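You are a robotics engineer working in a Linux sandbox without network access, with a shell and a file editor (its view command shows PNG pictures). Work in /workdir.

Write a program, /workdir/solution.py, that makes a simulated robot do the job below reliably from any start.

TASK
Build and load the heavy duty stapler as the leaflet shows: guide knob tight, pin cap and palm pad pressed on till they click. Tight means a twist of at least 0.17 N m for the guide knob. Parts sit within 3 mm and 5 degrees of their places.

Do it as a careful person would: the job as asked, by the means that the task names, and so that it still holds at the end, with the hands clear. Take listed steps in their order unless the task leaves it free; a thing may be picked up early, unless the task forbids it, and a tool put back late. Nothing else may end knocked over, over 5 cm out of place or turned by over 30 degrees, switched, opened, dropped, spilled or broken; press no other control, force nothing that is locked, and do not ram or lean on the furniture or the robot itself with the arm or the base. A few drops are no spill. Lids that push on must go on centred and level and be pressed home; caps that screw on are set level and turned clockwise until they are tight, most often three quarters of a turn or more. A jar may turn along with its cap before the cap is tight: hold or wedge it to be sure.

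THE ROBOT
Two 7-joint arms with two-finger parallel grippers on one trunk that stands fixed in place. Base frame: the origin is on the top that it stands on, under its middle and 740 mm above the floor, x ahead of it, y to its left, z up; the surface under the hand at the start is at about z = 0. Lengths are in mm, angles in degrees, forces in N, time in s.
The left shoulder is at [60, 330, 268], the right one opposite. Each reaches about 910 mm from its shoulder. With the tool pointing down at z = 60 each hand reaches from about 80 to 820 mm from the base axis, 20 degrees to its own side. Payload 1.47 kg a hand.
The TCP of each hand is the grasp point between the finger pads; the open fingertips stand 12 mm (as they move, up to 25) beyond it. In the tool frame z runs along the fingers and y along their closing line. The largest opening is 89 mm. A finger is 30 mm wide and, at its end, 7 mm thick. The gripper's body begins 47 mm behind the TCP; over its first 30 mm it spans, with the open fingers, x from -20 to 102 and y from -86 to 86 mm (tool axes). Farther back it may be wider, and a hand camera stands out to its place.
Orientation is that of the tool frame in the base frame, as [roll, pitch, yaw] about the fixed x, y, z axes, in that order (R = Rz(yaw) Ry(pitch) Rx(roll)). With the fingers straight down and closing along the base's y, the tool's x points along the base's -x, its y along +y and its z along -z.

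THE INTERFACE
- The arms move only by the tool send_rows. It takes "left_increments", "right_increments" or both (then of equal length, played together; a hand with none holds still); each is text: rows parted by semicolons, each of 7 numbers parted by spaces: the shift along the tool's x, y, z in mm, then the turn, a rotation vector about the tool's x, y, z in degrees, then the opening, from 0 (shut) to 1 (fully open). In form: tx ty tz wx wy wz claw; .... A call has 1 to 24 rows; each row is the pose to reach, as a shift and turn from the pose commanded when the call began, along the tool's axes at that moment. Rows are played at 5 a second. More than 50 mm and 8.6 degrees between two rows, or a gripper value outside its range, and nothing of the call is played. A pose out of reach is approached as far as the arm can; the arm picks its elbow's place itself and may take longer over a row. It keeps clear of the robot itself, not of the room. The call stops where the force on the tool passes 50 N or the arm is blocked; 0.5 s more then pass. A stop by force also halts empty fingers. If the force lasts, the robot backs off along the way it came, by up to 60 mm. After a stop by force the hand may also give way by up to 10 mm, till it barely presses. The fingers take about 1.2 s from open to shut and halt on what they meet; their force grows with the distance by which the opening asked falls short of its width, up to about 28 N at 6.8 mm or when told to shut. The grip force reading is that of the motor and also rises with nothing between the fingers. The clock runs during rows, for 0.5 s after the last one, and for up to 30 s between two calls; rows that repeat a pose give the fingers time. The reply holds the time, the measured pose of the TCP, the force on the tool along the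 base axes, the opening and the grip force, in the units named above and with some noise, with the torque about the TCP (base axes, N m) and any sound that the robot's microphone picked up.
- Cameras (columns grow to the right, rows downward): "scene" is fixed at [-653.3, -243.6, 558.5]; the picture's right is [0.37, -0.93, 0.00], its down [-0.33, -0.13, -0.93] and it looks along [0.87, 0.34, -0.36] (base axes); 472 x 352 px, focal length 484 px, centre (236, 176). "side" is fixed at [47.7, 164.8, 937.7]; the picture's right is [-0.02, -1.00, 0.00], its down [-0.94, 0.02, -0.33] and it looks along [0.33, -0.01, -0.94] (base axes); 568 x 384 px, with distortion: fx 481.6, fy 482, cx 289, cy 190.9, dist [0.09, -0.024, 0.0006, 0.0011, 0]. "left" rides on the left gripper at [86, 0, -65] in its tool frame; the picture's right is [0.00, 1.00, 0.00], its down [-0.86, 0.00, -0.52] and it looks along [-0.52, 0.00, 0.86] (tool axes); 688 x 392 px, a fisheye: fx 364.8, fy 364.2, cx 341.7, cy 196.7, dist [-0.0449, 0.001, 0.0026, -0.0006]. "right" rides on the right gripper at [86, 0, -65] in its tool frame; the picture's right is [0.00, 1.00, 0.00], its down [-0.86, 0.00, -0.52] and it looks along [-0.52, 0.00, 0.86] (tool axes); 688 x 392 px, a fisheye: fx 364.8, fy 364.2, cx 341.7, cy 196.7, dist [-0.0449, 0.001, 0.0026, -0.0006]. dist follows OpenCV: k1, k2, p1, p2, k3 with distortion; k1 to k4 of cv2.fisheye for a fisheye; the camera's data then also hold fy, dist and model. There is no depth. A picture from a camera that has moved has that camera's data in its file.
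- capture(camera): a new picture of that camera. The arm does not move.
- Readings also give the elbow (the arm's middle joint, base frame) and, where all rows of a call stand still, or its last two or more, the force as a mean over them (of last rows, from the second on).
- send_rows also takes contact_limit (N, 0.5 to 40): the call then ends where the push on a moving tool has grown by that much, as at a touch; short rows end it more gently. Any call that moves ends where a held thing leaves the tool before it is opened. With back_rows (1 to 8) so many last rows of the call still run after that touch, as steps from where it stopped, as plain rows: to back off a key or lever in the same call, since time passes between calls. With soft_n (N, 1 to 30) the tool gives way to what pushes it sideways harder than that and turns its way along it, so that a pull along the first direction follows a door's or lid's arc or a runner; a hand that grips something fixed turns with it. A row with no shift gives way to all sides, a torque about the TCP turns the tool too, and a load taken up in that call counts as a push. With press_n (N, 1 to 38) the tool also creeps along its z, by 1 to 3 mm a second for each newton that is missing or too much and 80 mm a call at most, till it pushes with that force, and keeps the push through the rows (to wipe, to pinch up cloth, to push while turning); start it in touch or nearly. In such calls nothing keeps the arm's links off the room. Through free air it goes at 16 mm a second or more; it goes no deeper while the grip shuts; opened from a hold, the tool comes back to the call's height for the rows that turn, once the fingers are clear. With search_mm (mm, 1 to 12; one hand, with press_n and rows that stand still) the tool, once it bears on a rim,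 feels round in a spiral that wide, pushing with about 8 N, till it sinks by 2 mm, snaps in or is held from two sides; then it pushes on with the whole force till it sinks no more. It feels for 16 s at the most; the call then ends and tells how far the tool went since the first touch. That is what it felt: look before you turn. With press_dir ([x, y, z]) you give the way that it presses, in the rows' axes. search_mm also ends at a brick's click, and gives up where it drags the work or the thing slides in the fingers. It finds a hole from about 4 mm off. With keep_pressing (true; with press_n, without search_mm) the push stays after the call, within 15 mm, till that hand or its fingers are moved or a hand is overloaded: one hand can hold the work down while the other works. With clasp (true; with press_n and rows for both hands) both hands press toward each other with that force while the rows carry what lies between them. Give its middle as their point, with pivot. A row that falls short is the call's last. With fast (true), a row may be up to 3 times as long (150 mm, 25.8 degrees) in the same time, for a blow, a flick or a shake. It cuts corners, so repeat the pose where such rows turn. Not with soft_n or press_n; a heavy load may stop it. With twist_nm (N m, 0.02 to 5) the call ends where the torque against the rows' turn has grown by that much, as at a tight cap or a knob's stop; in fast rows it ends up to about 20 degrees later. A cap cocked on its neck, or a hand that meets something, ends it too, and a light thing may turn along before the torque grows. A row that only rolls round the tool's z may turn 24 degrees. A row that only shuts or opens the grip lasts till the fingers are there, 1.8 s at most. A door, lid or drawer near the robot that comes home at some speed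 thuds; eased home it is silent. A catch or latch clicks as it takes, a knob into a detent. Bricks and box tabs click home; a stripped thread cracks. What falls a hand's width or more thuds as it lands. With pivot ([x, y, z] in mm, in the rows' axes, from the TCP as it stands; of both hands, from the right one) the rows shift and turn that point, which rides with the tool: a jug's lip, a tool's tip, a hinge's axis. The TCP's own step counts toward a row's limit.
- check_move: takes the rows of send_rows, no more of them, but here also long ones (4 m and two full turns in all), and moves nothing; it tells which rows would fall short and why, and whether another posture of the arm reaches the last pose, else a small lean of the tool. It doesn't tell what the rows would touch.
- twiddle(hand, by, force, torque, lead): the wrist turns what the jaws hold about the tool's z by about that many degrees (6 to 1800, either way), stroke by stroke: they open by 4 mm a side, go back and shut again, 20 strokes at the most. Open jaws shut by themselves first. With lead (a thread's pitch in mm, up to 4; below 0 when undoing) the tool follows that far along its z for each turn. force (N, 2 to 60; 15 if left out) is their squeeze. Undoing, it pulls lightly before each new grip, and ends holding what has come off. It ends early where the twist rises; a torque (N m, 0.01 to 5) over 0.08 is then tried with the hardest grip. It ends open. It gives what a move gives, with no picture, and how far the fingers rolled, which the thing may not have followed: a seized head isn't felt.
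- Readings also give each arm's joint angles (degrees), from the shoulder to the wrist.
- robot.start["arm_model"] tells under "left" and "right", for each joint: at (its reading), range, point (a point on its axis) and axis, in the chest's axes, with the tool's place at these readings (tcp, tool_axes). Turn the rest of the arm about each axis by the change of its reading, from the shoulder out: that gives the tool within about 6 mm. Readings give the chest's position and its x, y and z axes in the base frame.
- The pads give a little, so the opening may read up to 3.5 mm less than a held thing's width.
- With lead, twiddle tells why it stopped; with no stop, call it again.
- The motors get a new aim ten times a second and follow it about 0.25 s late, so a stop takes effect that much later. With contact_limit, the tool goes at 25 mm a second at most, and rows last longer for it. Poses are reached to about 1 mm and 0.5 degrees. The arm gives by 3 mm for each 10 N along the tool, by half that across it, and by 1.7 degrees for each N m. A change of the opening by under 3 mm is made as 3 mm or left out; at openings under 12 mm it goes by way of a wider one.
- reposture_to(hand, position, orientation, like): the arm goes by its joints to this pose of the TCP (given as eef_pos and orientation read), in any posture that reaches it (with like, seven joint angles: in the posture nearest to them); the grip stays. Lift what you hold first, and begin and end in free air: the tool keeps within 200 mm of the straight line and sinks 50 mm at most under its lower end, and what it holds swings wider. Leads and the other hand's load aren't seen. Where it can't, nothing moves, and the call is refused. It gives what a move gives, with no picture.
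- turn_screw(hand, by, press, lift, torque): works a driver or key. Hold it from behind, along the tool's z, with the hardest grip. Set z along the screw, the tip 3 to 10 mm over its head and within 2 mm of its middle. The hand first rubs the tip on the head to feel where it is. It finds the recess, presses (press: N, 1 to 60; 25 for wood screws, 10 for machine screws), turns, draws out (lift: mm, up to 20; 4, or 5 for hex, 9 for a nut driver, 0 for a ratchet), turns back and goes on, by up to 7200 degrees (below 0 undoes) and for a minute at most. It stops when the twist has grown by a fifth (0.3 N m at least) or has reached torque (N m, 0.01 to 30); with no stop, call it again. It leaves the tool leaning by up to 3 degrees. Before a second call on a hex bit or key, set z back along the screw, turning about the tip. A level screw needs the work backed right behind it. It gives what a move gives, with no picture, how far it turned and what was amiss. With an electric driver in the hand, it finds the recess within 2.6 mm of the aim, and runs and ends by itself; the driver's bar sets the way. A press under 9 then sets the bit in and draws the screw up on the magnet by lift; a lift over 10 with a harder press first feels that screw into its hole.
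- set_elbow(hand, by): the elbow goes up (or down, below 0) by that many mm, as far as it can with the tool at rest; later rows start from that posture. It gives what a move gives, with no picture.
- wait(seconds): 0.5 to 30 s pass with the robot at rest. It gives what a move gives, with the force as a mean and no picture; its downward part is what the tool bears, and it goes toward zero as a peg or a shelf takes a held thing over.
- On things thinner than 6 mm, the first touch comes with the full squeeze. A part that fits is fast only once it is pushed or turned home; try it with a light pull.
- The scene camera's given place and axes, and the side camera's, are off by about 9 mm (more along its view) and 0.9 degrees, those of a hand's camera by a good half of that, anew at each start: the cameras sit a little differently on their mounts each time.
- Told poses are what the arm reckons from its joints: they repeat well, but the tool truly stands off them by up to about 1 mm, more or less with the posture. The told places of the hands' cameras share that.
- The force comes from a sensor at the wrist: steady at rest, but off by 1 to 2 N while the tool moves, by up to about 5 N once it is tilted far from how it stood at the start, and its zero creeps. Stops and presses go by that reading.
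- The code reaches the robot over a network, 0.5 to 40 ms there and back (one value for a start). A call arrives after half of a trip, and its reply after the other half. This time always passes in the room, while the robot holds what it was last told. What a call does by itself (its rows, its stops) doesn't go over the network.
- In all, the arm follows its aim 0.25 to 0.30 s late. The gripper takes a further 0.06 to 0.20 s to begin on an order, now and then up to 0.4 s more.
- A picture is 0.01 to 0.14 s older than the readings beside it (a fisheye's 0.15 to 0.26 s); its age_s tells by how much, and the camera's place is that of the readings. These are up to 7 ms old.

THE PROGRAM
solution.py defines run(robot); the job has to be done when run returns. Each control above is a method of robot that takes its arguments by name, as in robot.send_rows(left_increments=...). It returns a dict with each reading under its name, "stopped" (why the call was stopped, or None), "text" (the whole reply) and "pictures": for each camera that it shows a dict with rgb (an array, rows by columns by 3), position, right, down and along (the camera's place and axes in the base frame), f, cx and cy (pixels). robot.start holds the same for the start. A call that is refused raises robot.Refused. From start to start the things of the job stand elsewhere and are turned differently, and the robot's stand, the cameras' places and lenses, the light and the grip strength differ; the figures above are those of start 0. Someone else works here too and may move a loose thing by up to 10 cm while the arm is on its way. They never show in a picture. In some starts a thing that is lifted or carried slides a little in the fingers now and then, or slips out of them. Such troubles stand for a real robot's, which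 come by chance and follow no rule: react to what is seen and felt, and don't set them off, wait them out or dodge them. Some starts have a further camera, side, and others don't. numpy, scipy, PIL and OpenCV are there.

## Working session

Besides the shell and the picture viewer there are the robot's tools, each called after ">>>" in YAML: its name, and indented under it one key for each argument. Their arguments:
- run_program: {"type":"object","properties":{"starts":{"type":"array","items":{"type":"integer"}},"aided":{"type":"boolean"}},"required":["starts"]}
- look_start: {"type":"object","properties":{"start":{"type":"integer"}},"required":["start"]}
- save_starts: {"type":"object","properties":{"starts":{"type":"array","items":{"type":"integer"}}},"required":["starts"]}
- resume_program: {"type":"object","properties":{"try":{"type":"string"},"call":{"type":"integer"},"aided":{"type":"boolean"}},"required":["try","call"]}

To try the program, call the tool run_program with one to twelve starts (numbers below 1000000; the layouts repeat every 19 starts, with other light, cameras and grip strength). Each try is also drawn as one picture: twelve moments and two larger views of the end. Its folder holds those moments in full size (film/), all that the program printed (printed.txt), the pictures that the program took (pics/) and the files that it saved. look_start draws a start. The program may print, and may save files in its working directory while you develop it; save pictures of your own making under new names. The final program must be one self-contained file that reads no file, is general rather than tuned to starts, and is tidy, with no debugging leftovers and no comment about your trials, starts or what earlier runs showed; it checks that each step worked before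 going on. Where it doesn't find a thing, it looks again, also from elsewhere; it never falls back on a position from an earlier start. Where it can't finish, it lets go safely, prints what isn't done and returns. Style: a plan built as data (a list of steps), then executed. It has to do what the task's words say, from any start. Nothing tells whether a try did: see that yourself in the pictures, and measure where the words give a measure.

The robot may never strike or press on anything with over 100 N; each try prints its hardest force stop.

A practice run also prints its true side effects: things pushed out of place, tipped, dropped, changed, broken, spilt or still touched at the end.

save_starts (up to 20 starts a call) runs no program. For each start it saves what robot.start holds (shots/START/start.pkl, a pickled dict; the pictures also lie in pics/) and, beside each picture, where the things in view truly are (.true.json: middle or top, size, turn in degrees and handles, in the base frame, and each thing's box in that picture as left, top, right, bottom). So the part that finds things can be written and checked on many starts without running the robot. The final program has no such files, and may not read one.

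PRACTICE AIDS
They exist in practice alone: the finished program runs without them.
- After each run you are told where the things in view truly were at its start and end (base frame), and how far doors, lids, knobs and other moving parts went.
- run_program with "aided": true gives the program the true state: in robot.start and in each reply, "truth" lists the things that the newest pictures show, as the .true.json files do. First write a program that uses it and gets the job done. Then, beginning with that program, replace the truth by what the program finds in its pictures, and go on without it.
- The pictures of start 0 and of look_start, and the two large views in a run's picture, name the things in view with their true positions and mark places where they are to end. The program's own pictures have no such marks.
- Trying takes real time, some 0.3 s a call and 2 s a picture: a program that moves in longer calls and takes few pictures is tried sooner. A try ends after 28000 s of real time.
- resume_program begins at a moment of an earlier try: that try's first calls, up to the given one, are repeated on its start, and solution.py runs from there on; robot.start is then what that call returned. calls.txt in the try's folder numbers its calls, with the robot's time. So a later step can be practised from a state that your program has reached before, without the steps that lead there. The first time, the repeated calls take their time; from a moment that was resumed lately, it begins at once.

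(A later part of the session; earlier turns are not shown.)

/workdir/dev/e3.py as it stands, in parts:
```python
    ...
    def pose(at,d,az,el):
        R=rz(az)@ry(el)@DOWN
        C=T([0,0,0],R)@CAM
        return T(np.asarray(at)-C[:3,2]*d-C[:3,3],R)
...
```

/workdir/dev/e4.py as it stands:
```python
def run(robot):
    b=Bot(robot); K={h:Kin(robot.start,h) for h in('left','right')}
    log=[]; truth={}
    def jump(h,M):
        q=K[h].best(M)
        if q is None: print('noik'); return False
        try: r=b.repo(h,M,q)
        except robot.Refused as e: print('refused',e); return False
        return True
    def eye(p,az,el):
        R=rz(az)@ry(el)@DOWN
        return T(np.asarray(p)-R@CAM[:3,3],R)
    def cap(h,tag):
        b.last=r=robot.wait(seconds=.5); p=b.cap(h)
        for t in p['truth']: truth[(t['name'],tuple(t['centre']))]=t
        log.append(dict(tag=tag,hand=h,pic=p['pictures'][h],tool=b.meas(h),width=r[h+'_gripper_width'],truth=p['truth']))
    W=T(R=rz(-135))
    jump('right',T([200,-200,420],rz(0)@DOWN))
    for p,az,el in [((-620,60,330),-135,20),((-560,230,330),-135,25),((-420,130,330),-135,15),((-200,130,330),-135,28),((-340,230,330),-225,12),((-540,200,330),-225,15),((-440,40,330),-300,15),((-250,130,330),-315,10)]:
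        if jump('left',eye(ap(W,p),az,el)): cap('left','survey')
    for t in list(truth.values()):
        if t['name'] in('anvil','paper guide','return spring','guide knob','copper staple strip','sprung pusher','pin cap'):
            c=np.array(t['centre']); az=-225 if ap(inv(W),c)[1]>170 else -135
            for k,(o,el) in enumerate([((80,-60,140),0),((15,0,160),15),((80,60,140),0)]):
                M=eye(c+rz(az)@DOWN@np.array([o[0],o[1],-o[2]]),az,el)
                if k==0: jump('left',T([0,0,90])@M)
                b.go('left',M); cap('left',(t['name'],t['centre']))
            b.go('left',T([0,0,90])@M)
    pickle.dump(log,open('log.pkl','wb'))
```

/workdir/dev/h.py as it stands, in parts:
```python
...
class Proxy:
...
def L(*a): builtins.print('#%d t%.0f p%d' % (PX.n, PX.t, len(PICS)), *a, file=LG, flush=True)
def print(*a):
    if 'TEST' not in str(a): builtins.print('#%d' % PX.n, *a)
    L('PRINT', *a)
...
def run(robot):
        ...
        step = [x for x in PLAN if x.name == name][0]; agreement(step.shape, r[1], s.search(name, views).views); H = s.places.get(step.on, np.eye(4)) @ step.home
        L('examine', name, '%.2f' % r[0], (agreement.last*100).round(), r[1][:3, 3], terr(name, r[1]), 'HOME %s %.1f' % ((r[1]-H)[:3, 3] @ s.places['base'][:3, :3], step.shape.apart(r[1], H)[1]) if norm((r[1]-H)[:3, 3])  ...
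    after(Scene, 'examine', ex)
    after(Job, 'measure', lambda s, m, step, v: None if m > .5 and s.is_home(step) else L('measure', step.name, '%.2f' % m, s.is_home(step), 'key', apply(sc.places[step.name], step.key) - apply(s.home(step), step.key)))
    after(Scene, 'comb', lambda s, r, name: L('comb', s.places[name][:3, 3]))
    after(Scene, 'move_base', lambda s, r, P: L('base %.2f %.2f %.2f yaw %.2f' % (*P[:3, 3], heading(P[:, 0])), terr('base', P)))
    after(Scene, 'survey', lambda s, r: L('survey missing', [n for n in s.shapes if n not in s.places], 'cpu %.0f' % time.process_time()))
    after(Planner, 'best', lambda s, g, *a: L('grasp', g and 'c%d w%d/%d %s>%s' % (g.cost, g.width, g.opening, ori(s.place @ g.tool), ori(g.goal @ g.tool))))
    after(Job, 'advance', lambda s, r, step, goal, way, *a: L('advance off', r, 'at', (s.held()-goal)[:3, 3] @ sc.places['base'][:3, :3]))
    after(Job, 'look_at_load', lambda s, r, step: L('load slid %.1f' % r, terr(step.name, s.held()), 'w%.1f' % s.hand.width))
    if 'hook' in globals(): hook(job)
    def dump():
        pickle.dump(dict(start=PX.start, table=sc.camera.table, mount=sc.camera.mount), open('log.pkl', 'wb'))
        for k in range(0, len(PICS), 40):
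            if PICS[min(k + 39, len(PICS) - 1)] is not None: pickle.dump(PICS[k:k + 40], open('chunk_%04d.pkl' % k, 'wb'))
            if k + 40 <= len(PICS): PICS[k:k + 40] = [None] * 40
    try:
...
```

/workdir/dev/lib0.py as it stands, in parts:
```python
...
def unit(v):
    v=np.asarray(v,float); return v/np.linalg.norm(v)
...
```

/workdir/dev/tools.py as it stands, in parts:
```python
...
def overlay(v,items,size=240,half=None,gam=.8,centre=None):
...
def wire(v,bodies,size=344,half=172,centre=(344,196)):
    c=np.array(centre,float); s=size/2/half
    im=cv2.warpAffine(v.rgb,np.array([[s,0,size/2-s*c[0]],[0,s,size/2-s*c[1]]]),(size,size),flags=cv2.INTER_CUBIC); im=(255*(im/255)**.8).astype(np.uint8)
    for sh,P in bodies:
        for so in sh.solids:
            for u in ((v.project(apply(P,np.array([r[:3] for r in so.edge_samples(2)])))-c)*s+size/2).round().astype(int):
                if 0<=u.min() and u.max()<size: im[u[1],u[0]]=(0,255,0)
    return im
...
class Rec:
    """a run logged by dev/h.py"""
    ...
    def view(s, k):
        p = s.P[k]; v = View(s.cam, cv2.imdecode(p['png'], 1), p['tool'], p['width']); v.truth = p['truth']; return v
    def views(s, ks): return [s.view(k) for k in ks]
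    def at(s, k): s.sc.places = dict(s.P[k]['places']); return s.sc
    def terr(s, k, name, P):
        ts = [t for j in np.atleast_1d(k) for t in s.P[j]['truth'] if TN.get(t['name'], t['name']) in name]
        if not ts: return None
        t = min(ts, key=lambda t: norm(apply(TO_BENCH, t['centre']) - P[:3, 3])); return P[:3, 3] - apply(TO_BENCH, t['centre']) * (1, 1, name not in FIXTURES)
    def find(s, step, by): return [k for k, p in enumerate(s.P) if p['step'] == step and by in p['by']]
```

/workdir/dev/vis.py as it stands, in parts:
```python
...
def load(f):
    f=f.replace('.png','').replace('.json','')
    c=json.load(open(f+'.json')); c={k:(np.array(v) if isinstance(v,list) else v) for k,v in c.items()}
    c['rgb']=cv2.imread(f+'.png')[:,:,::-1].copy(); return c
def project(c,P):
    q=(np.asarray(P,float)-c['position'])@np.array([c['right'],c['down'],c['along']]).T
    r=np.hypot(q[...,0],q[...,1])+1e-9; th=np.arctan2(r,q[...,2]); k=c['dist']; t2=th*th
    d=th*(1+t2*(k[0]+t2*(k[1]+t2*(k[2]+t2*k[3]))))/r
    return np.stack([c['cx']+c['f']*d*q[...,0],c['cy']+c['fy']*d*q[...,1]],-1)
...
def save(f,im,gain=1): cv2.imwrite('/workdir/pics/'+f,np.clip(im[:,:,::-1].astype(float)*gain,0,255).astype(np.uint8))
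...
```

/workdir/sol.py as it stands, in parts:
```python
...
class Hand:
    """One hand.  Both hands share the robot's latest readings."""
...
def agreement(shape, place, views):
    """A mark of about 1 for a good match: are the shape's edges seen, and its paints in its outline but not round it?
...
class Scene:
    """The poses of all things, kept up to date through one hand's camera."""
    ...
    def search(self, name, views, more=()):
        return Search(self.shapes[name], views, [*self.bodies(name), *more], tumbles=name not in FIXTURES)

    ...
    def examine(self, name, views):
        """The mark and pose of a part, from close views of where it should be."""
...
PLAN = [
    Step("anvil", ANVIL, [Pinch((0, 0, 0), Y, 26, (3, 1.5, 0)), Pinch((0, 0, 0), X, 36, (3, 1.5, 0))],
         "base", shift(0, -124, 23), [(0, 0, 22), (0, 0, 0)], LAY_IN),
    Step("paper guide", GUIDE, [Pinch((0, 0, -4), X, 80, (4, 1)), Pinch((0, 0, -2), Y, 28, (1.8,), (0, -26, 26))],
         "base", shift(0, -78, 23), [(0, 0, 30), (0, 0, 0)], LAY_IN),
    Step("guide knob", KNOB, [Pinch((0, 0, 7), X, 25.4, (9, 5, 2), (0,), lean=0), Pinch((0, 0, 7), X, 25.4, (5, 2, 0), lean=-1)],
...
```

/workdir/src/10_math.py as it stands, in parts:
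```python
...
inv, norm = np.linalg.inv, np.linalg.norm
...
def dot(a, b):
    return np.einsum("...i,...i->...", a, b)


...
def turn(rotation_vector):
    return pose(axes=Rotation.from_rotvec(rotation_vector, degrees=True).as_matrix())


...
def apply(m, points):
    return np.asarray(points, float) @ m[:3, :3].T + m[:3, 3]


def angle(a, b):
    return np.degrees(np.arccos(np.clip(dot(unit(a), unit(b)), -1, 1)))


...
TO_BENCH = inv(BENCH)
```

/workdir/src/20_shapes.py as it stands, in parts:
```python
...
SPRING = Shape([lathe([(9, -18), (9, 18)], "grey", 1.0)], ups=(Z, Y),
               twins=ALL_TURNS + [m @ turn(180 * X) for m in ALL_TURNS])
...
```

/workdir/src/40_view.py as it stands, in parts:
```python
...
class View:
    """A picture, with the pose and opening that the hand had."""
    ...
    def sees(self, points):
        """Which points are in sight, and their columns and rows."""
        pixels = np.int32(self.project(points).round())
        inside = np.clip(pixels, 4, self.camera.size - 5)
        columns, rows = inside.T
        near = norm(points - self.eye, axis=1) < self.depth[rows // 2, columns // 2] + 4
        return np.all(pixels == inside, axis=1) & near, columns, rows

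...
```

View /workdir/pics/edges.png

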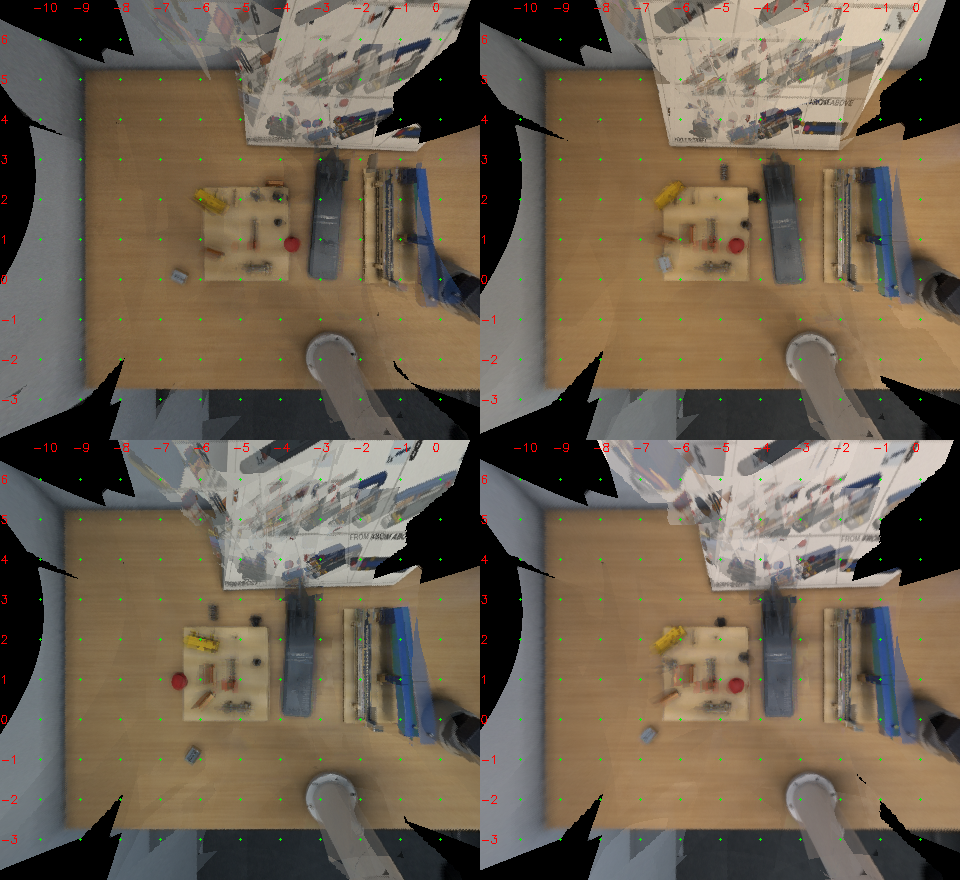

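```bash
cd /workdir && grep -A0 "small parts board" dev/lay.txt | awk '{print $4,$5,$10}' | sort | uniq -c; for s in 8 9 11 13 14; do echo == $s; grep -n "return spring" runs/031_start$s/log.txt | head -9 | sed "s/ t[0-9]* p/ p/; s/\[ */[/g; s/\. / /g; s/\.\]/]/g; s/  */ /g; s/return spring//" | cut -c1-130; done
```

```text
     18   
      1 [424.0, 262.0, -135.0
      1 [451.0, 276.0, -131.0
     17 [460.0, 297.0, -135.0
== 8
46:#671 p97 STEP 3 
47:#689 p100 examine  0.42 [22 46 4] [-564.1 264.9 9.3] err[0.8 -0.2 0.3] tilt 90/90 
49:#717 p107 survey missing [''] cpu 172
52:#780 p122 examine  0.65 [42 0 0] [-326.7 274.9 60.2] err[238.2 9.7 51.2] tilt 90/90 
55:#787 p123 PRINT : it is no longer where it was
56:#803 p126 examine  0.49 [31 -0 0] [-327.8 274.3 62.5] err[237.2 9.2 53.5] tilt 90/90 
59:#847 p136 examine  0.43 [23 46 4] [-564.6 265 9.1] err[0.4 -0.2 0.1] tilt 90/90 
62:#915 p151 examine  0.73 [46 0 0] [-328 270 58.2] err[237 4.8 49.2] tilt 90/90 
64:#982 p166 examine  0.54 [34 -0 0] [-327.7 275.2 58.8] err[237.2 10.1 49.8] tilt 90/90 
== 9
39:#721 p96 STEP 3 
40:#738 p99 examine  0.46 [27 44 4] [-521 254.7 7.8] err[0.2 -0.5 -1.2] tilt 90/90 
43:#784 p110 examine  0.44 [25 31 3] [-210.7 25 37.9] err[310.4 -230.2 28.9] tilt 68/90 
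46:#870 p125 examine  0.47 [29 0 0] [-327.1 254.6 70.1] err[194 -0.6 61.1] tilt 90/90 
50:#877 p126 PRINT : it is no longer where it was
51:#896 p129 examine  0.52 [32 0 0] [-325 255.4 68.9] err[196.1 0.2 59.9] tilt 90/90 
54:#941 p139 examine  0.46 [26 47 4] [-521.1 254.5 7.8] err[0.1 -0.7 -1.2] tilt 90/90 
56:#1025 p154 examine  0.57 [36 -0 0] [-320.2 262.2 62.8] err[201 7 53.8] tilt 90/90 
59:#1032 p155 PRINT : it is no longer where it was
== 11
39:#574 p71 STEP 3 
40:#589 p74 examine  0.36 [21 37 5] [-492.2 257.1 8.8] err[-0.1 -0.3 -0.2] tilt 90/90 
42:#620 p82 survey missing [''] cpu 180
45:#688 p97 examine  0.12 [6 -1 0] [-351.9 95.2 34.9] err[140.2 -162.2 25.9] tilt 0/90 HOME [3.5 -2.3 -1.3] 0.6
48:#733 p107 examine  0.10 [16 -1 3] [-157.8 236.8 20.8] err[334.4 -20.5 11.8] tilt 90/90 
50:#761 p114 survey missing [''] cpu 206
51:#761 p114 PRINT : it is not to be seen
54:#811 p125 examine  0.35 [20 36 4] [-492.1 257.1 8.7] err[0 -0.3 -0.3] tilt 90/90 
57:#876 p140 examine  0.60 [39 0 0] [-327.9 265.4 58 ] err[164.3 8 49 ] tilt 90/90 
== 13
28:#496 p52 STEP 3 
29:#514 p55 examine  0.38 [16 47 2] [-519.4 255.7 8.8] err[0.3 0.4 -0.2] tilt 90/90 
31:#543 p62 survey missing [''] cpu 139
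34:#626 p77 examine  0.25 [32 0 0] [-330.5 84.5 9.8] err[189.3 -170.8 0.8] tilt 90/90 
36:#655 p85 survey missing [''] cpu 158
38:#683 p92 survey missing [''] cpu 164
39:#683 p92 PRINT : it is not to be seen
42:#729 p102 examine  0.37 [16 43 1] [-519.4 255.5 8.7] err[0.3 0.2 -0.3] tilt 90/90 
45:#810 p117 examine  0.15 [10 5 0] [-361.3 254.7 61.7] err[158.5 -0.5 52.7] tilt 90/90 
== 14
95:#1170 p208 STEP 3 
96:#1188 p211 examine  0.45 [23 42 0] [-488.8 265.3 8.8] err[0.6 -0.6 -0.2] tilt 90/90 
98:#1217 p218 survey missing [''] cpu 329
101:#1285 p233 examine  0.69 [43 0 0] [-337.7 260.8 58.6] err[151.6 -5.1 49.6] tilt 90/90 
104:#1292 p234 PRINT : it is no longer where it was
105:#1311 p237 examine  0.57 [36 -0 0] [-336.5 252.8 58.9] err[152.8 -13.1 49.9] tilt 90/90 
107:#1381 p252 examine  0.60 [39 -0 0] [-336.3 252.5 57.8] err[153 -13.4 48.8] tilt 90/90 
111:#1388 p253 PRINT : it is no longer where it was
112:#1406 p256 examine  0.62 [40 -0 0] [-336.2 252.8 57.7] err[153.1 -13.1 48.7] tilt 90/90 
```

```bash
cd /workdir && dev/py <<'E'
ims=[]
for r in ['031_8','031_9','031_11','031_14']:
    R=Rec(r); ks=R.find('return spring','close_views')[:3]+R.find('return spring','pick')[:1]; print(r,ks)
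    t=[t for t in R.P[ks[0]]['truth'] if 'spring' in t['name'] and 'return' in t['name']][0]; c=apply(TO_BENCH,t['centre']); print(t)
    for k in (ks+ks)[:4]:
        v=R.view(k); P=pose(c)@turn(90*X)
        ims.append(overlay(v,[(SPRING,P)],size=250)*0+wire(v,[],size=250,half=50,centre=v.project(c)))
save('spring.png',np.vstack([np.hstack(ims[i:i+4]) for i in range(0,16,4)]))
E
```

```text
031_8 [97, 98, 99, 122]
{'name': 'return spring', 'centre': [587.0, 212.0, 9.0], 'size': [19.0, 19.0, 36.0], 'yaw': -136.0, 'tilt': 90, 'foot_top_z': [-4.0, 21.0]}
031_9 [96, 97, 98, 125]
{'name': 'return spring', 'centre': [549.0, 188.0, 9.0], 'size': [19.0, 19.0, 36.0], 'yaw': 46.0, 'tilt': 90, 'foot_top_z': [-4.0, 21.0]}
031_11 [71, 72, 73, 165]
{'name': 'return spring', 'centre': [530.0, 166.0, 9.0], 'size': [19.0, 19.0, 36.0], 'yaw': 48.0, 'tilt': 90, 'foot_top_z': [-4.0, 21.0]}
031_14 [208, 209, 210, 233]
{'name': 'return spring', 'centre': [534.0, 158.0, 9.0], 'size': [19.0, 19.0, 36.0], 'yaw': 45.0, 'tilt': 90, 'foot_top_z': [-4.0, 21.0]}
```

View /workdir/pics/spring.png

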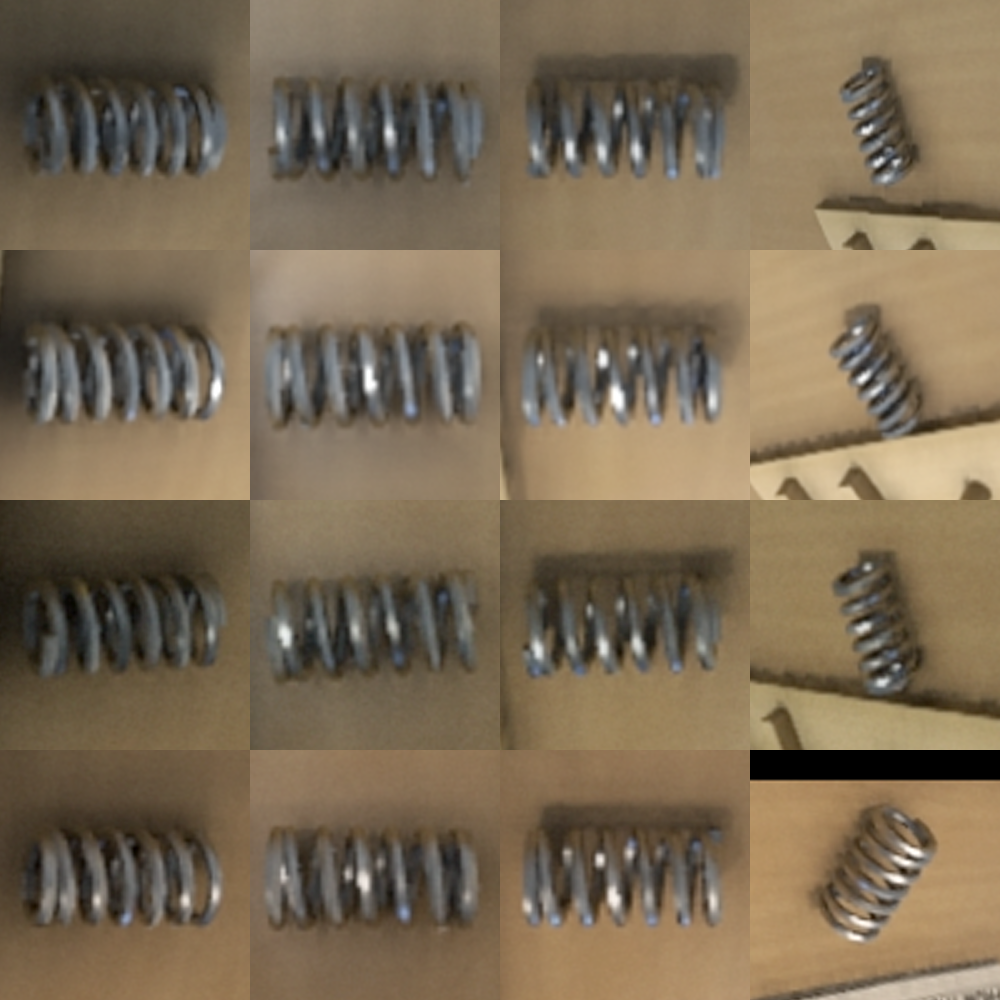

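```bash
cd /workdir && cat dev/e1.py dev/p2.sh dev/ed.py; cat dev/e5.py
```

```text
# offline examine of all close-view groups: e1.py NAME-REGEX RUNS...
from tools import *
np.set_printoptions(precision=0)
def groups(r):
    k=0
    while k<len(r.P):
        p=r.P[k]
        if 'close_views' in p['by'] and 'calibrate' not in p['by'] and ('locate' in p['by'] or 'check' in p['by']) and k+2<len(r.P):
            n=1
            while k+n<len(r.P) and r.P[k+n]['by']==p['by'] and all(np.array_equal(r.P[k+n]['places'].get(x),p['places'][x]) for x in p['places']): n+=1
            yield list(range(k,k+n)),'check' in p['by']; k+=n
        else: k+=1
if __name__=='__main__':
  for d in sys.argv[2:]:
    r=Rec(d); o=[]
    for ks,chk in groups(r):
        n=r.P[ks[0]]['step']
        if not re.search(sys.argv[1],n) or n not in r.P[ks[0]]['places']: continue
        sc=r.at(ks[0]); m,P=sc.examine(n,r.views(ks)); e=r.terr(ks[-1:],n,P); t=[t for t in r.P[ks[-1]]['truth'] if TN.get(t['name'],t['name']) in n]
        fl=n=='magazine' and angle(P[:3,1],tpose(t[0])[:3,1])>90
        o.append('%s%s %.2f%s%s'%(n.split()[-1][:3],'*'*chk,m,' ERR%s'%(e is not None and round(norm(e))) if e is None or norm(e)>2.2 else '',' FLIP'*int(fl)))
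    print(d,', '.join(o),flush=True)
#!/bin/bash
# p2.sh "script args" RUNNO : runs the script on all starts of that run, 2 at a time
export OMP_NUM_THREADS=1 OPENBLAS_NUM_THREADS=1; cd /workdir/dev; c="$1"; shift
for r in "$@"; do ls -d ../runs/${r}_*; done | sed 's#.*/##; s/start//' | xargs -P2 -n1 python3 $c 2>&1
def sub(p,*pairs):
    import glob; p=glob.glob('/workdir/src/%s*'%p)[0] if '/' not in p else p
    s=open(p).read()
    for x in pairs:
        if len(x)==2:
            a,b=x; assert s.count(a)==1,(p,a,s.count(a)); s=s.replace(a,b)
        else:
            a,e,b=x; assert s.count(a)==1,(p,a,s.count(a)); i=s.index(a); j=s.index(e,i) if e else len(s); s=s[:i]+b+s[j:]
    open(p,'w').write(s)
# approach-view marks, check marks, comb test: e5.py RUN
from tools import *
from e1 import groups
d=sys.argv[1]; r=Rec(d); o=[]
for k,p in enumerate(r.P):
    if 'pick' in p['by']:
        sc=r.at(k); n=p['step']; s=sc.search(n,[r.view(k)]); P=sc.places[n]
        o.append('%s %d/%d'%(n.split()[-1][:3],100*s.judge(P,LEVEL/3)[0],100*max(s.judge(pose(q)@P,LEVEL/3)[0] for q in ((30,30,0),(-30,-30,0)))))
print(d,'PICK',' '.join(o)); o=[]
job=Job.__new__(Job); job.scene=r.sc; job.fastened={s.name for s in PLAN}
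for ks,chk in groups(r):
    if not chk: continue
    n=r.P[ks[0]]['step']; sc=r.at(min(ks[-1]+1,len(r.P)-1)); V=r.views(ks); m=job.measure(STEP[n],V); P=sc.places[n]; e=r.terr(ks[-1:],n,P)
    o.append('%s %d%s%s'%(n.split()[-1][:3],100*m,'' if job.is_home(STEP[n]) else ' OFF','' if e is not None and norm(e)<2.2 else ' ERR%s'%(e is not None and round(norm(e)))))
    if STEP[n].shape.long: o[-1]+=' k%s'%(apply(P,STEP[n].key)-apply(job.home(STEP[n]),STEP[n].key)).round(1)
    if n in ('anvil','return spring','magazine','guide knob'):
        c=apply(sc.places['base'],grid([-60,60],[-160,150],[2,100])); m,P=sc.seek(n,V,c.min(0),c.max(0),3,5,by_edges=True); o[-1]+=' (comb %d e%d)'%(100*m,norm(r.terr(ks[-1:],n,P)))
print(d,'CHECK',' '.join(o))
```

```bash
cd /workdir && cat > dev/sp1.py <<'E'
# spring cases -> /tmp/sp_RUN.pkl
from tools import *
d=sys.argv[1]
try: r=Rec(d)
except Exception: sys.exit()
out=[]; seen=set()
for l in open('/workdir/runs/%s/log.txt'%d.replace('_','_start')):
    m=re.search(r' p(\d+) examine return spring (-?\d\.\d\d) \[.*?\] \[(.*?)\] err\[(.*?)\]',l)
    if not m or int(m[1])>len(r.P) or d=='031_13': continue
    k=int(m[1]); c=np.array(m[3].split(),float); key=tuple((c/15).round())
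    if key in seen: continue
    seen.add(key); ks=[k-3,k-2,k-1]; sc=r.at(k-1)
    if 'return spring' not in sc.places: continue
    mk,P=sc.examine('return spring',r.views(ks)); e=r.terr(ks,'return spring',P)
    out.append((d,[r.P[j] for j in ks],P,mk,norm(e) if e is not None else 99))
r.cam.rays=None
pickle.dump((r.L['start'],r.L['mount'],r.L['table'],out),open('/tmp/sp_%s.pkl'%d,'wb'))
E
time dev/p2.sh sp1.py 031 029; dev/py <<'E'
def ribs(view,points,way):
    seen=view.sees(points)[0]; points=points[seen]
    if not len(points): return np.zeros(0)
    line=view.project(points[:,None]+np.linspace(-3,3,7)[:,None]*way); along=unit(line[:,-1]-line[:,0])
    s=np.dstack([cv2.remap(sl[...,0].copy(),np.float32(line),None,cv2.INTER_LINEAR) for sl in view.slopes])
    a=dot(s,along[:,None]); b=dot(s,along[:,None,::-1]*(1,-1))
    power=np.maximum(np.minimum(a.max(1),-a.min(1))-np.abs(b).mean(1)-0.7*view.grain,0)
    return power/(power+4)
rows=[]
for f in sorted(glob.glob('/tmp/sp_*.pkl')):
    st,mount,table,out=pickle.load(open(f,'rb')); hand=Hand(None,'left',dict(st)); sc=Scene(hand,{x.name:x.shape for x in PLAN}); sc.camera.mount,sc.camera.table=mount,table
    for d,ps,P,mk,e in out:
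        sc.places=ps[-1]['places']; V=sc.search('return spring',[View(sc.camera,cv2.imdecode(p['png'],1),p['tool'],p['width']) for p in ps]).views
        agreement(SPRING,P,V); pts,n=SPRING.faces[SPRING.probes,:3],SPRING.faces[SPRING.probes,3:]
        rr=[ribs(v,apply(P,pts[(np.abs(n[:,2])<.5)&(dot(n,unit(apply(inv(P),v.eye)-pts))>.3)]),P[:3,2]) for v in V]
        rows.append((e>2.5,round(angle(P[:3,2],Z))%180>45,d,P[:3,3].round(),round(mk,2),(agreement.last*100).round(),[(len(x),int(100*x.mean()) if len(x) else 0) for x in rr]))
for x in sorted(rows,key=lambda x:x[:3]): print(*x)
E
```

```text
False False 029_3 [-511.  204.   26.] 0.82 [44. 57.  0.] [(49, 38), (0, 0), (47, 33)]
False False 029_3 [-355.   98.   36.] 0.59 [33.  0.  0.] [(49, 39), (0, 0), (47, 35)]
False False 029_7 [-413.   90.   18.] 0.84 [45. 77.  3.] [(46, 33), (0, 0), (49, 26)]
False False 029_7 [-326.  105.   37.] 0.67 [37.  0.  0.] [(49, 37), (0, 0), (47, 30)]
False False 031_12 [-460.  203.   26.] 0.81 [43. 58.  0.] [(47, 27), (0, 0), (46, 18)]
False False 031_12 [-290.   95.   36.] 0.68 [38.  0.  0.] [(47, 34), (0, 0), (49, 35)]
False False 031_17 [-613.  137.   26.] 0.86 [44. 81.  0.] [(48, 27), (0, 0), (49, 29)]
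False False 031_17 [-357.  102.   36.] 0.65 [36.  0.  0.] [(46, 31), (0, 0), (49, 30)]
False False 031_18 [-630.  120.   26.] 0.91 [48. 83.  0.] [(52, 30), (0, 0), (47, 27)]
False False 031_18 [-341.   87.   36.] 0.72 [41.  0.  0.] [(47, 48), (0, 0), (47, 41)]
False False 031_3 [-510.  203.   25.] 0.82 [42. 65.  0.] [(47, 31), (0, 0), (46, 25)]
False False 031_3 [-356.   98.   36.] 0.63 [35.  0.  0.] [(49, 40), (0, 0), (47, 34)]
False False 031_6 [-559.   83.   27.] 0.9 [47. 81.  0.] [(46, 34), (0, 0), (49, 29)]
False False 031_6 [-338.   90.   37.] 0.73 [41.  0.  0.] [(52, 44), (0, 0), (49, 36)]
False False 031_7 [-413.   90.   19.] 0.8 [43. 75.  3.] [(47, 34), (0, 0), (49, 31)]
False False 031_7 [-325.  104.   36.] 0.67 [41.  0.  0.] [(46, 42), (0, 0), (48, 29)]
False True 031_11 [-492.  257.    9.] 0.36 [21. 37.  5.] [(61, 50), (62, 43), (60, 39)]
False True 031_14 [-489.  265.    9.] 0.45 [23. 42.  0.] [(66, 53), (61, 49), (61, 49)]
False True 031_8 [-564.  265.    9.] 0.42 [22. 46.  4.] [(65, 45), (61, 48), (61, 39)]
False True 031_9 [-521.  255.    8.] 0.46 [27. 44.  4.] [(68, 55), (61, 57), (62, 47)]
True False 031_11 [-352.   95.   35.] 0.12 [ 6. -1.  0.] [(44, 0), (0, 0), (50, 0)]
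True False 031_17 [-359.   99.   36.] 0.47 [32.  0.  0.] [(27, 28), (22, 36), (0, 0)]
True False 031_7 [-329.  103.   42.] 0.52 [40.  0.  0.] [(0, 0), (16, 36), (30, 44)]
True True 031_11 [-158.  237.   21.] 0.1 [16. -1.  3.] [(45, 1), (55, 0), (45, 2)]
True True 031_11 [-328.  265.   58.] 0.6 [39.  0.  0.] [(43, 0), (25, 0), (42, 0)]
True True 031_11 [-336.  267.   70.] 0.45 [28.  0.  0.] [(63, 1), (57, 3), (63, 1)]
True True 031_14 [-338.  261.   59.] 0.69 [43.  0.  0.] [(52, 0), (34, 0), (44, 0)]
True True 031_14 [-336.  253.   59.] 0.57 [36. -0.  0.] [(41, 0), (29, 4), (51, 0)]
True True 031_8 [-327.  275.   60.] 0.65 [42.  0.  0.] [(40, 0), (30, 2), (42, 0)]
True True 031_9 [-211.   25.   38.] 0.44 [25. 31.  3.] [(60, 1), (60, 2), (60, 20)]
True True 031_9 [-327.  255.   70.] 0.47 [29.  0.  0.] [(60, 2), (59, 0), (67, 0)]
True True 031_9 [-320.  262.   63.] 0.57 [36. -0.  0.] [(44, 3), (29, 6), (53, 0)]
True True 031_9 [-320.  263.   59.] 0.63 [40.  0.  0.] [(42, 1), (29, 4), (49, 0)]
real	0m30.747s
user	0m56.064s
sys	0m2.189s
```

```bash
cd /workdir && for s in 8 11 18 14 17; do echo == $s; awk '/STEP 2/{f=1} /STEP 3/{f=0} f' runs/031_start$s/log.txt | grep -v " base " | sed "s/ t[0-9]* p/ p/; s/\[ */[/g; s/\. / /g; s/\.\]/]/g; s/  */ /g; s/guide knob//; s/examine/ex/; s/advance off/adv/" | cut -c1-110 | head -34; done
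```

```text
== 8
#296 p58 STEP 2 
#309 p61 ex  0.72 [38 77 8] [-459.2 241.9 10.2] err[0.4 0 -0.8] tilt 69/68 
#309 p61 grasp None
#309 p61 grasp c49 w25/39 f88 l-10>f90 l60
#341 p65 ex  0.84 [45 87 9] [-740.9 239.8 12.7] err[0.2 -0.6 0.7] tilt 0/0 
#341 p65 grasp c0 w25/39 f137 l0>f127 l0
#354 p66 heard thud
#356 p66 PRINT : TEST drop at [-194.5 55.8 118.1] w0
#390 p74 survey missing [] cpu 148
#404 p77 ex  0.87 [47 79 4] [-549.4 213.8 20.6] err[0.7 0.3 0.6] tilt 0/0 
#457 p89 ex paper guide 1.00 [66 46 0] [-357.7 76.4 23.3] err[0.1 0 0.3] tilt 0/0 HOME [-0.3 0.6 0.2] 0.4
#471 p92 ex  0.88 [49 79 4] [-549.4 213.6 21 ] err[0.7 0.1 1 ] tilt 0/0 
#471 p92 grasp c0 w25/39 f129 l0>f127 l0
#484 p94 load slid 0.2 err[0.1 -0.7 0.2] tilt 0/0 w24.8
#486 p94 adv [0 0 0] at [-0.2 -0.2 0.6]
#671 p97 ex  0.88 [50 0 0] [-357.2 75.7 35.7] err[-0.1 0 0.7] tilt 0/0 HOME [-0.1 -0.1 0.8] 0.8
== 11
#180 p33 STEP 2 
#192 p36 ex  0.60 [34 77 21] [-418.4 198.3 12.2] err[0.2 0.3 1.2] tilt 69/73 
#192 p36 grasp None
#192 p36 grasp c57 w25/39 f3 l-11>f90 l60
#203 p37 PRINT : it slipped out of the fingers
#233 p44 survey missing [] cpu 152
#247 p47 ex  0.70 [33 76 8] [-400.4 205.3 10.5] err[-0.2 0.2 -0.5] tilt 69/69 
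#299 p59 ex paper guide 0.99 [63 49 0] [-356.3 71.3 23.1] err[0.1 0.6 0.1] tilt 0/0 HOME [0.4 0.4 0.1] 0.0
#313 p62 ex  0.71 [34 75 9] [-400.6 205.3 10.8] err[-0.4 0.2 -0.2] tilt 69/69 
#313 p62 grasp None
#313 p62 grasp c42 w25/39 f181 l-29>f90 l40
#346 p66 ex  0.85 [45 85 7] [-740.9 200.3 12.9] err[-0.6 0.2 0.9] tilt 0/0 
#346 p66 grasp c0 w25/39 f133 l0>f127 l0
#360 p68 load slid 0.0 err[0.5 0.1 0.4] tilt 0/0 w24.7
#362 p68 adv [0 0 0] at [-0.3 -0.2 0.8]
#574 p71 ex  0.87 [49 0 0] [-356.6 70.8 35.7] err[-0.2 0.1 0.7] tilt 0/0 HOME [-0 -0.1 0.7] 0.8
== 18
#340 p62 STEP 2 
#357 p65 ex  0.84 [43 88 6] [-445.8 281.6 10.5] err[-1 -0.5 -0.5] tilt 69/69 
#357 p65 grasp None
#357 p65 grasp c128 w25/39 f104 l13>f90 l68
#388 p69 ex  0.86 [47 87 8] [-740.5 236.7 13.1] err[-0.8 -0.9 1.1] tilt 0/0 
#388 p69 grasp c0 w25/39 f143 l0>f129 l0
#404 p70 PRINT : TEST drop at [-0.6 -79.4 60.8] w0
#425 p73 ex  0.07 [3 0 0] [-349.5 59.9 37.6] err[-83.6 -41.9 25.6] tilt 0/180 HOME [-8.6 0.2 2.8] 0.6
#456 p81 survey missing [] cpu 141
#473 p84 ex  0.82 [52 70 4] [-266 101.9 12 ] err[-0.2 0 -0 ] tilt 180/180 
#528 p96 ex paper guide 0.99 [64 50 0] [-341.2 60.1 23.4] err[-0.4 -0.8 0.4] tilt 0/0 HOME [-0.3 0.4 0.4] 0.1
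#545 p99 ex  0.84 [53 71 4] [-265.9 102 12 ] err[-0.1 0.2 -0 ] tilt 180/180 
#545 p99 grasp None
#545 p99 grasp c152 w25/39 f174 l0>f135 l0
#575 p103 ex  0.99 [58 90 3] [-460.4 -80.2 11.7] err[-0.1 -0.3 -0.3] tilt 180/180 
#575 p103 grasp None
#575 p103 grasp c431 w25/39 f90 l40>f180 l-47
#582 p104 PRINT : it is no longer where it was
#601 p107 ex  -0.38 [0 -80 0] [-477.1 -128.6 12.3] err[-38.7 44 0.3] tilt 0/180 
#629 p114 survey missing [] cpu 167
#643 p117 ex  0.93 [54 92 7] [-438.9 -172.6 12 ] err[-0.5 -0 -0 ] tilt 180/180 
#700 p129 ex paper guide 0.98 [64 49 0] [-341.2 60 23.2] err[-0.4 -0.8 0.2] tilt 0/0 HOME [-0.3 0.4 0.2] 0.1
#714 p132 ex  0.93 [54 92 7] [-438.9 -172.4 12.2] err[-0.5 0.1 0.2] tilt 180/180 
#714 p132 grasp None
#714 p132 grasp c164 w25/39 f134 l-20>f135 l-20
#746 p136 ex  0.98 [58 91 5] [-460.8 -80.2 11.8] err[-0.5 -0.3 -0.2] tilt 180/180 
#746 p136 grasp None
#746 p136 grasp c431 w25/39 f86 l40>f180 l-47
#780 p140 ex  0.95 [57 89 2] [-473.5 -80.2 12.8] err[0.3 -1 0.8] tilt 90/93 
#780 p140 grasp None
#780 p140 grasp c147 w25/32 f162 l45>f134 l-38
#812 p144 ex  0.89 [49 86 8] [-482.1 -78.1 12.8] err[0.1 -0.3 0.8] tilt 0/0 
#812 p144 grasp c0 w25/39 f128 l0>f129 l0
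#825 p146 load slid 0.1 err[-0.9 -0.4 0.7] tilt 0/0 w24.9
== 14
#315 p59 STEP 2 
#332 p62 ex  0.72 [38 73 8] [-417.7 203.2 11.5] err[0.2 0.3 0.5] tilt 69/71 
#332 p62 grasp None
#332 p62 grasp c65 w25/39 f4 l-14>f45 l60
#367 p66 ex  0.89 [48 84 5] [-740.3 200.9 13 ] err[0.8 0.1 1 ] tilt 0/0 
#367 p66 grasp c0 w25/39 f127 l0>f136 l0
#383 p67 PRINT : TEST drop at [-0.9 -80.3 58.8] w0
#404 p70 ex  0.29 [21 0 0] [-351.3 62.4 29.9] err[-2.7 -0.5 -4.1] tilt 21/71 HOME [-16.5 4.3 -5.1] 20.8
#435 p78 survey missing [''] cpu 152
#488 p90 comb [-364.4 265.4 79.2]
#500 p93 ex  0.11 [6 -1 0] [-346.3 260 75.6] err[2.3 197.1 41.6] tilt 0/71 
#529 p100 survey missing [] cpu 171
#546 p103 ex  -0.43 [1 -92 0] [-92.2 347.2 11.5] err[256.4 284.3 -22.5] tilt 0/71 
#574 p110 survey missing [''] cpu 180
#574 p110 PRINT : it is not to be seen
#607 p118 survey missing [''] cpu 187
#663 p130 comb [-348.5 62.7 34.3]
#681 p133 ex  0.72 [41 0 0] [-348.4 62.7 33.7] err[0.2 -0.3 -0.3] tilt 69/71 HOME [-13.5 4.3 -1.2] 68.8
#743 p145 ex paper guide 0.93 [62 32 0] [-334.1 59.8 23.1] err[0.4 -0.3 0.1] tilt 0/0 HOME [0.4 -0.2 0.3] 0.2
#761 p148 ex  0.70 [39 0 0] [-348.3 62.7 33.6] err[0.3 -0.3 -0.4] tilt 69/71 HOME [-13.3 4.3 -1.3] 68.9
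#761 p148 grasp None
#761 p148 grasp c59 w25/39 f186 l-32>f90 l40
#792 p152 ex  0.91 [52 78 2] [-459.8 -80.7 12.7] err[-0.2 -0.1 0.7] tilt 0/0 
#792 p152 grasp None
#792 p152 grasp c2 w25/39 f140 l-10>f134 l-10
#821 p156 ex  0.90 [50 80 3] [-459.5 -80.1 12.5] err[0.2 0.5 0.5] tilt 0/0 
#821 p156 grasp None
#821 p156 grasp c2 w25/39 f129 l-10>f135 l-10
#853 p160 ex  0.91 [50 81 2] [-460.9 -80.3 12.9] err[0.1 0.3 0.9] tilt 0/0 
#853 p160 grasp None
#853 p160 grasp c2 w25/39 f133 l-10>f135 l-10
#882 p164 ex  0.91 [51 81 3] [-459.8 -80 12.6] err[0.5 -0.1 0.6] tilt 0/0 
#882 p164 grasp None
#882 p164 grasp c2 w25/39 f134 l-10>f135 l-10
== 17
#378 p69 STEP 2 
#393 p72 ex  0.94 [52 81 0] [-439.5 155.1 20.6] err[1.1 0.2 0.6] tilt 0/0 
#393 p72 grasp c0 w25/39 f142 l0>f131 l0
#407 p73 PRINT : TEST drop at [-7.7 -67.2 79.2] w0
#441 p81 survey missing [] cpu 161
#458 p84 ex  0.18 [24 5 2] [-143.4 265.9 6.8] err[192.4 142.2 -22.2] tilt 69/68 
#513 p96 comb [-335.6 123.2 28.8]
#528 p99 ex  0.69 [38 19 0] [-335.1 123.5 28.3] err[0.8 -0.2 -0.7] tilt 69/68 
#584 p111 ex paper guide 0.90 [57 48 0] [-356.1 75.2 23.5] err[0.3 0.2 0.5] tilt 0/0 HOME [-0.2 0.5 0.5] 0.6
#601 p114 ex  0.70 [38 21 0] [-335.4 123.5 28.5] err[0.4 -0.2 -0.5] tilt 69/68 
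#601 p114 grasp None
#601 p114 grasp c39 w25/39 f46 l-30>f90 l40
#634 p118 ex  0.90 [49 83 4] [-459.7 -80.1 12.8] err[-0.1 0.5 0.8] tilt 0/0 
#634 p118 grasp None
#634 p118 grasp c2 w25/39 f136 l-10>f135 l-10
#663 p122 ex  0.90 [48 84 4] [-460.4 -80 12.7] err[-0.1 -0 0.7] tilt 0/0 
#663 p122 grasp None
#663 p122 grasp c2 w25/39 f132 l-10>f135 l-10
#692 p126 ex  0.90 [49 84 5] [-459.2 -80.2 12.9] err[0.5 0.4 0.9] tilt 0/0 
#692 p126 grasp None
#692 p126 grasp c2 w25/39 f133 l-10>f135 l-10
#721 p130 ex  0.91 [49 84 4] [-459.9 -79.8 12.8] err[0.4 0.1 0.8] tilt 0/0 
#721 p130 grasp None
#721 p130 grasp c2 w25/39 f125 l-10>f134 l-10
#753 p134 ex  0.89 [48 83 4] [-460.2 -79.8 12.5] err[0.2 0.1 0.5] tilt 0/0 
#753 p134 grasp None
#753 p134 grasp c2 w25/39 f128 l-10>f134 l-10
#768 p135 PRINT : it does not stay the right way up
#787 p138 ex  0.89 [48 83 4] [-460.8 -80 13 ] err[0.3 0.7 1 ] tilt 0/0 
#843 p150 ex paper guide 0.91 [58 49 0] [-356.2 75 23.4] err[0.2 0.1 0.4] tilt 0/0 HOME [-0.2 0.4 0.5] 0.5
#858 p153 ex  0.90 [48 83 3] [-460.6 -80.1 12.7] err[0.4 0.5 0.7] tilt 0/0 
#858 p153 grasp None
#858 p153 grasp c2 w25/39 f141 l-10>f135 l-10
#887 p157 ex  0.89 [48 84 4] [-459.6 -80.3 12.6] err[0 0.3 0.6] tilt 0/0 
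```

```bash
cd /workdir && cat > dev/pl.sh <<'E'
#!/bin/bash
# pl.sh NNN_S STEPFROM STEPTO [N]: log of steps without base lines
awk -v a="STEP $2 " -v b="STEP $3 " 'index($0,a){f=1} index($0,b){f=0} f' /workdir/runs/${1/_/_start}/log.txt | grep -v " base " | sed "s/ t[0-9]* p/ p/; s/\[ */[/g; s/\. / /g; s/\.\]/]/g; s/ \]/]/g; s/  */ /g; s/examine/ex/; s/advance off/adv/; s/ tilt 0\/0//; s/\[0 0 0\] at/at/; s/ cpu.*//" | cut -c1-120 | head -${4:-40}
E
chmod +x dev/pl.sh; for s in 3 6 7 8 9 11 12 13 14 15 17 18; do echo "== $s: $(grep -h 'PRINT' runs/031_start$s/log.txt | grep -v 'return spring: it is no' | sed 's/ t[0-9]* p[0-9]* PRINT//; s/the left hand was stopped: stopped in row//; s/TEST drop at.*/DROP/' | cut -c1-52 | tr '\n' ';' | cut -c1-900)"; done
```

```text
== 3: #101 anvil: DROP;#230 paper guide: DROP;#681 front strip: DROP;#948 rear strip: DROP;#1256 lever: DROP;#1538 lever:  3 (left hand): the arm was blocked; th;#1540 lever:  2 (left hand): the arm was blocked (ha;#1799 lever:  14 (left hand): the arm was blocked (h;#1807 FAILED lever;#1807 t2730 pics 284 real 6151 cpu 632;
== 6: #100 anvil: DROP;#984 lever: DROP;#1286 lever:  17 (left hand): the arm was blocked (h;#1806 lever:  24 (left hand): the force on the tool ;#2072 lever:  14 (left hand): the arm was blocked (h;#2080 FAILED lever;#2080 t3266 pics 327 real 7239 cpu 764;
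== 7: #188 anvil: DROP;#340 anvil: it slipped out of the fingers;#507 paper guide: DROP;#889 return spring: DROP;#999 magazine: DROP;#1289 pusher: DROP;#1421 pusher:  1 (left hand): the held thing left th;#1665 pusher: the fingers met something;#1764 pusher: the fingers met something;#1766 FAILED pusher;#1875 lever: DROP;#2195 lever: it slipped out of the fingers;#2473 lever: it slipped out of the fingers;#2800 lever:  4 (left hand): the arm was blocked (ha;#2802 FAILED lever;#2802 t4274 pics 507 real 9162 cpu 1056;
== 8: #146 paper guide: DROP;#356 guide knob: DROP;#1306 FAILED return spring;#1352 magazine: DROP;#1559 magazine: it is no longer where it was;#1728 magazine: it is not seen in its place;#1932 magazine: it is not seen in its place;#1934 FAILED magazine;#1934 t2877 pics 354 real 6544 cpu 760;
== 9: #106 anvil: DROP;#299 paper guide: DROP;#411 guide knob: DROP;#1242 FAILED return spring;#1339 magazine: DROP;#1652 magazine: it is not seen in its place;#1892 magazine: it is not seen in its place;#2133 magazine: it is not seen in its place;#2135 FAILED magazine;#2135 t3174 pics 343 real 7069 cpu 878;
== 11: #203 guide knob: it slipped out of the fingers;#1428 FAILED return spring;#1476 magazine: DROP;#1692 magazine:  18 (left hand): the arm was blocked;#1878 magazine: it slipped out of the fingers;#2086 magazine:  19 (left hand): the arm was blocked;#2094 FAILED magazine;#2094 t2911 pics 379 real 6648 cpu 717;
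== 12: #636 magazine:  3 (left hand): the force on the tool;#665 magazine:  4 (left hand): the force on the tool;#694 magazine:  3 (left hand): the force on the tool;#723 magazine:  3 (left hand): the force on the tool;#725 FAILED magazine;#725 t1008 pics 78 real 2780 cpu 134;
== 13: #165 paper guide: DROP;#1414 FAILED return spring;#1505 magazine: it is not seen in its place;#1738 magazine: it is not seen in its place;#1980 magazine: it is not seen in its place;#2221 magazine: it is not seen in its place;#2223 FAILED magazine;#2223 t3248 pics 378 real 7095 cpu 681;
== 14: #105 anvil: DROP;#383 guide knob: DROP;#574 guide knob: it is not to be seen;#923 guide knob: it does not stay the right way up;#1168 guide knob: it does not stay the right way up;#1170 FAILED guide knob;#1577 FAILED return spring;#1666 magazine: it is not seen in its place;#1983 front strip: there is nothing for it to rest o;#2106 front strip: there is nothing for it to rest o;#2229 front strip: there is nothing for it to rest o;#2349 front strip: there is nothing for it to rest o;#2358 FAILED front strip;#2388 rear strip: there is nothing for it to rest on;#2519 rear strip: there is nothing for it to rest on;#2650 rear strip: there is nothing for it to rest on;#2778 rear strip: there is nothing for it to rest on;#2786 FAILED rear strip;#2820 pusher: DROP;#2902 pusher: the magazine has left its place;#3086 magazine: it is not seen in its place;#3271 magazine: it is not seen in its place
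== 15: #185 paper guide:  14 (left hand): the arm was block;#321 paper guide:  13 (left hand): the arm was block;#457 paper guide:  15 (left hand): the arm was block;#458 paper guide: it does not come free;#462 paper guide:  3 (left hand): the arm was blocke;#464 FAILED paper guide;#464 t679 pics 79 real 1867 cpu 144;
== 17: #112 anvil: DROP;#221 paper guide: DROP;#407 guide knob: DROP;#768 guide knob: it does not stay the right way up;#1021 guide knob: it does not stay the right way up;#1265 guide knob: it does not stay the right way up;#1267 FAILED guide knob;#1380 magazine: DROP;#1631 rear strip: DROP;#1872 rear strip:  19 (left hand): the arm was block;#1873 rear strip: it does not come free;#2333 hinge pin: it catches 54 mm short;#2668 ALL DONE;#2668 t3875 pics 436 real 8298 cpu 658;
== 18: #150 paper guide: DROP;#404 guide knob: DROP;#582 guide knob: it is no longer where it was;#1204 magazine: DROP;#1553 pusher: DROP;#1758 lever: DROP;#2004 lever: there is no room to take it;#2218 lever: there is no room to take it;#2432 lever: there is no room to take it;#2434 FAILED lever;#2434 t3549 pics 383 real 7781 cpu 777;
```

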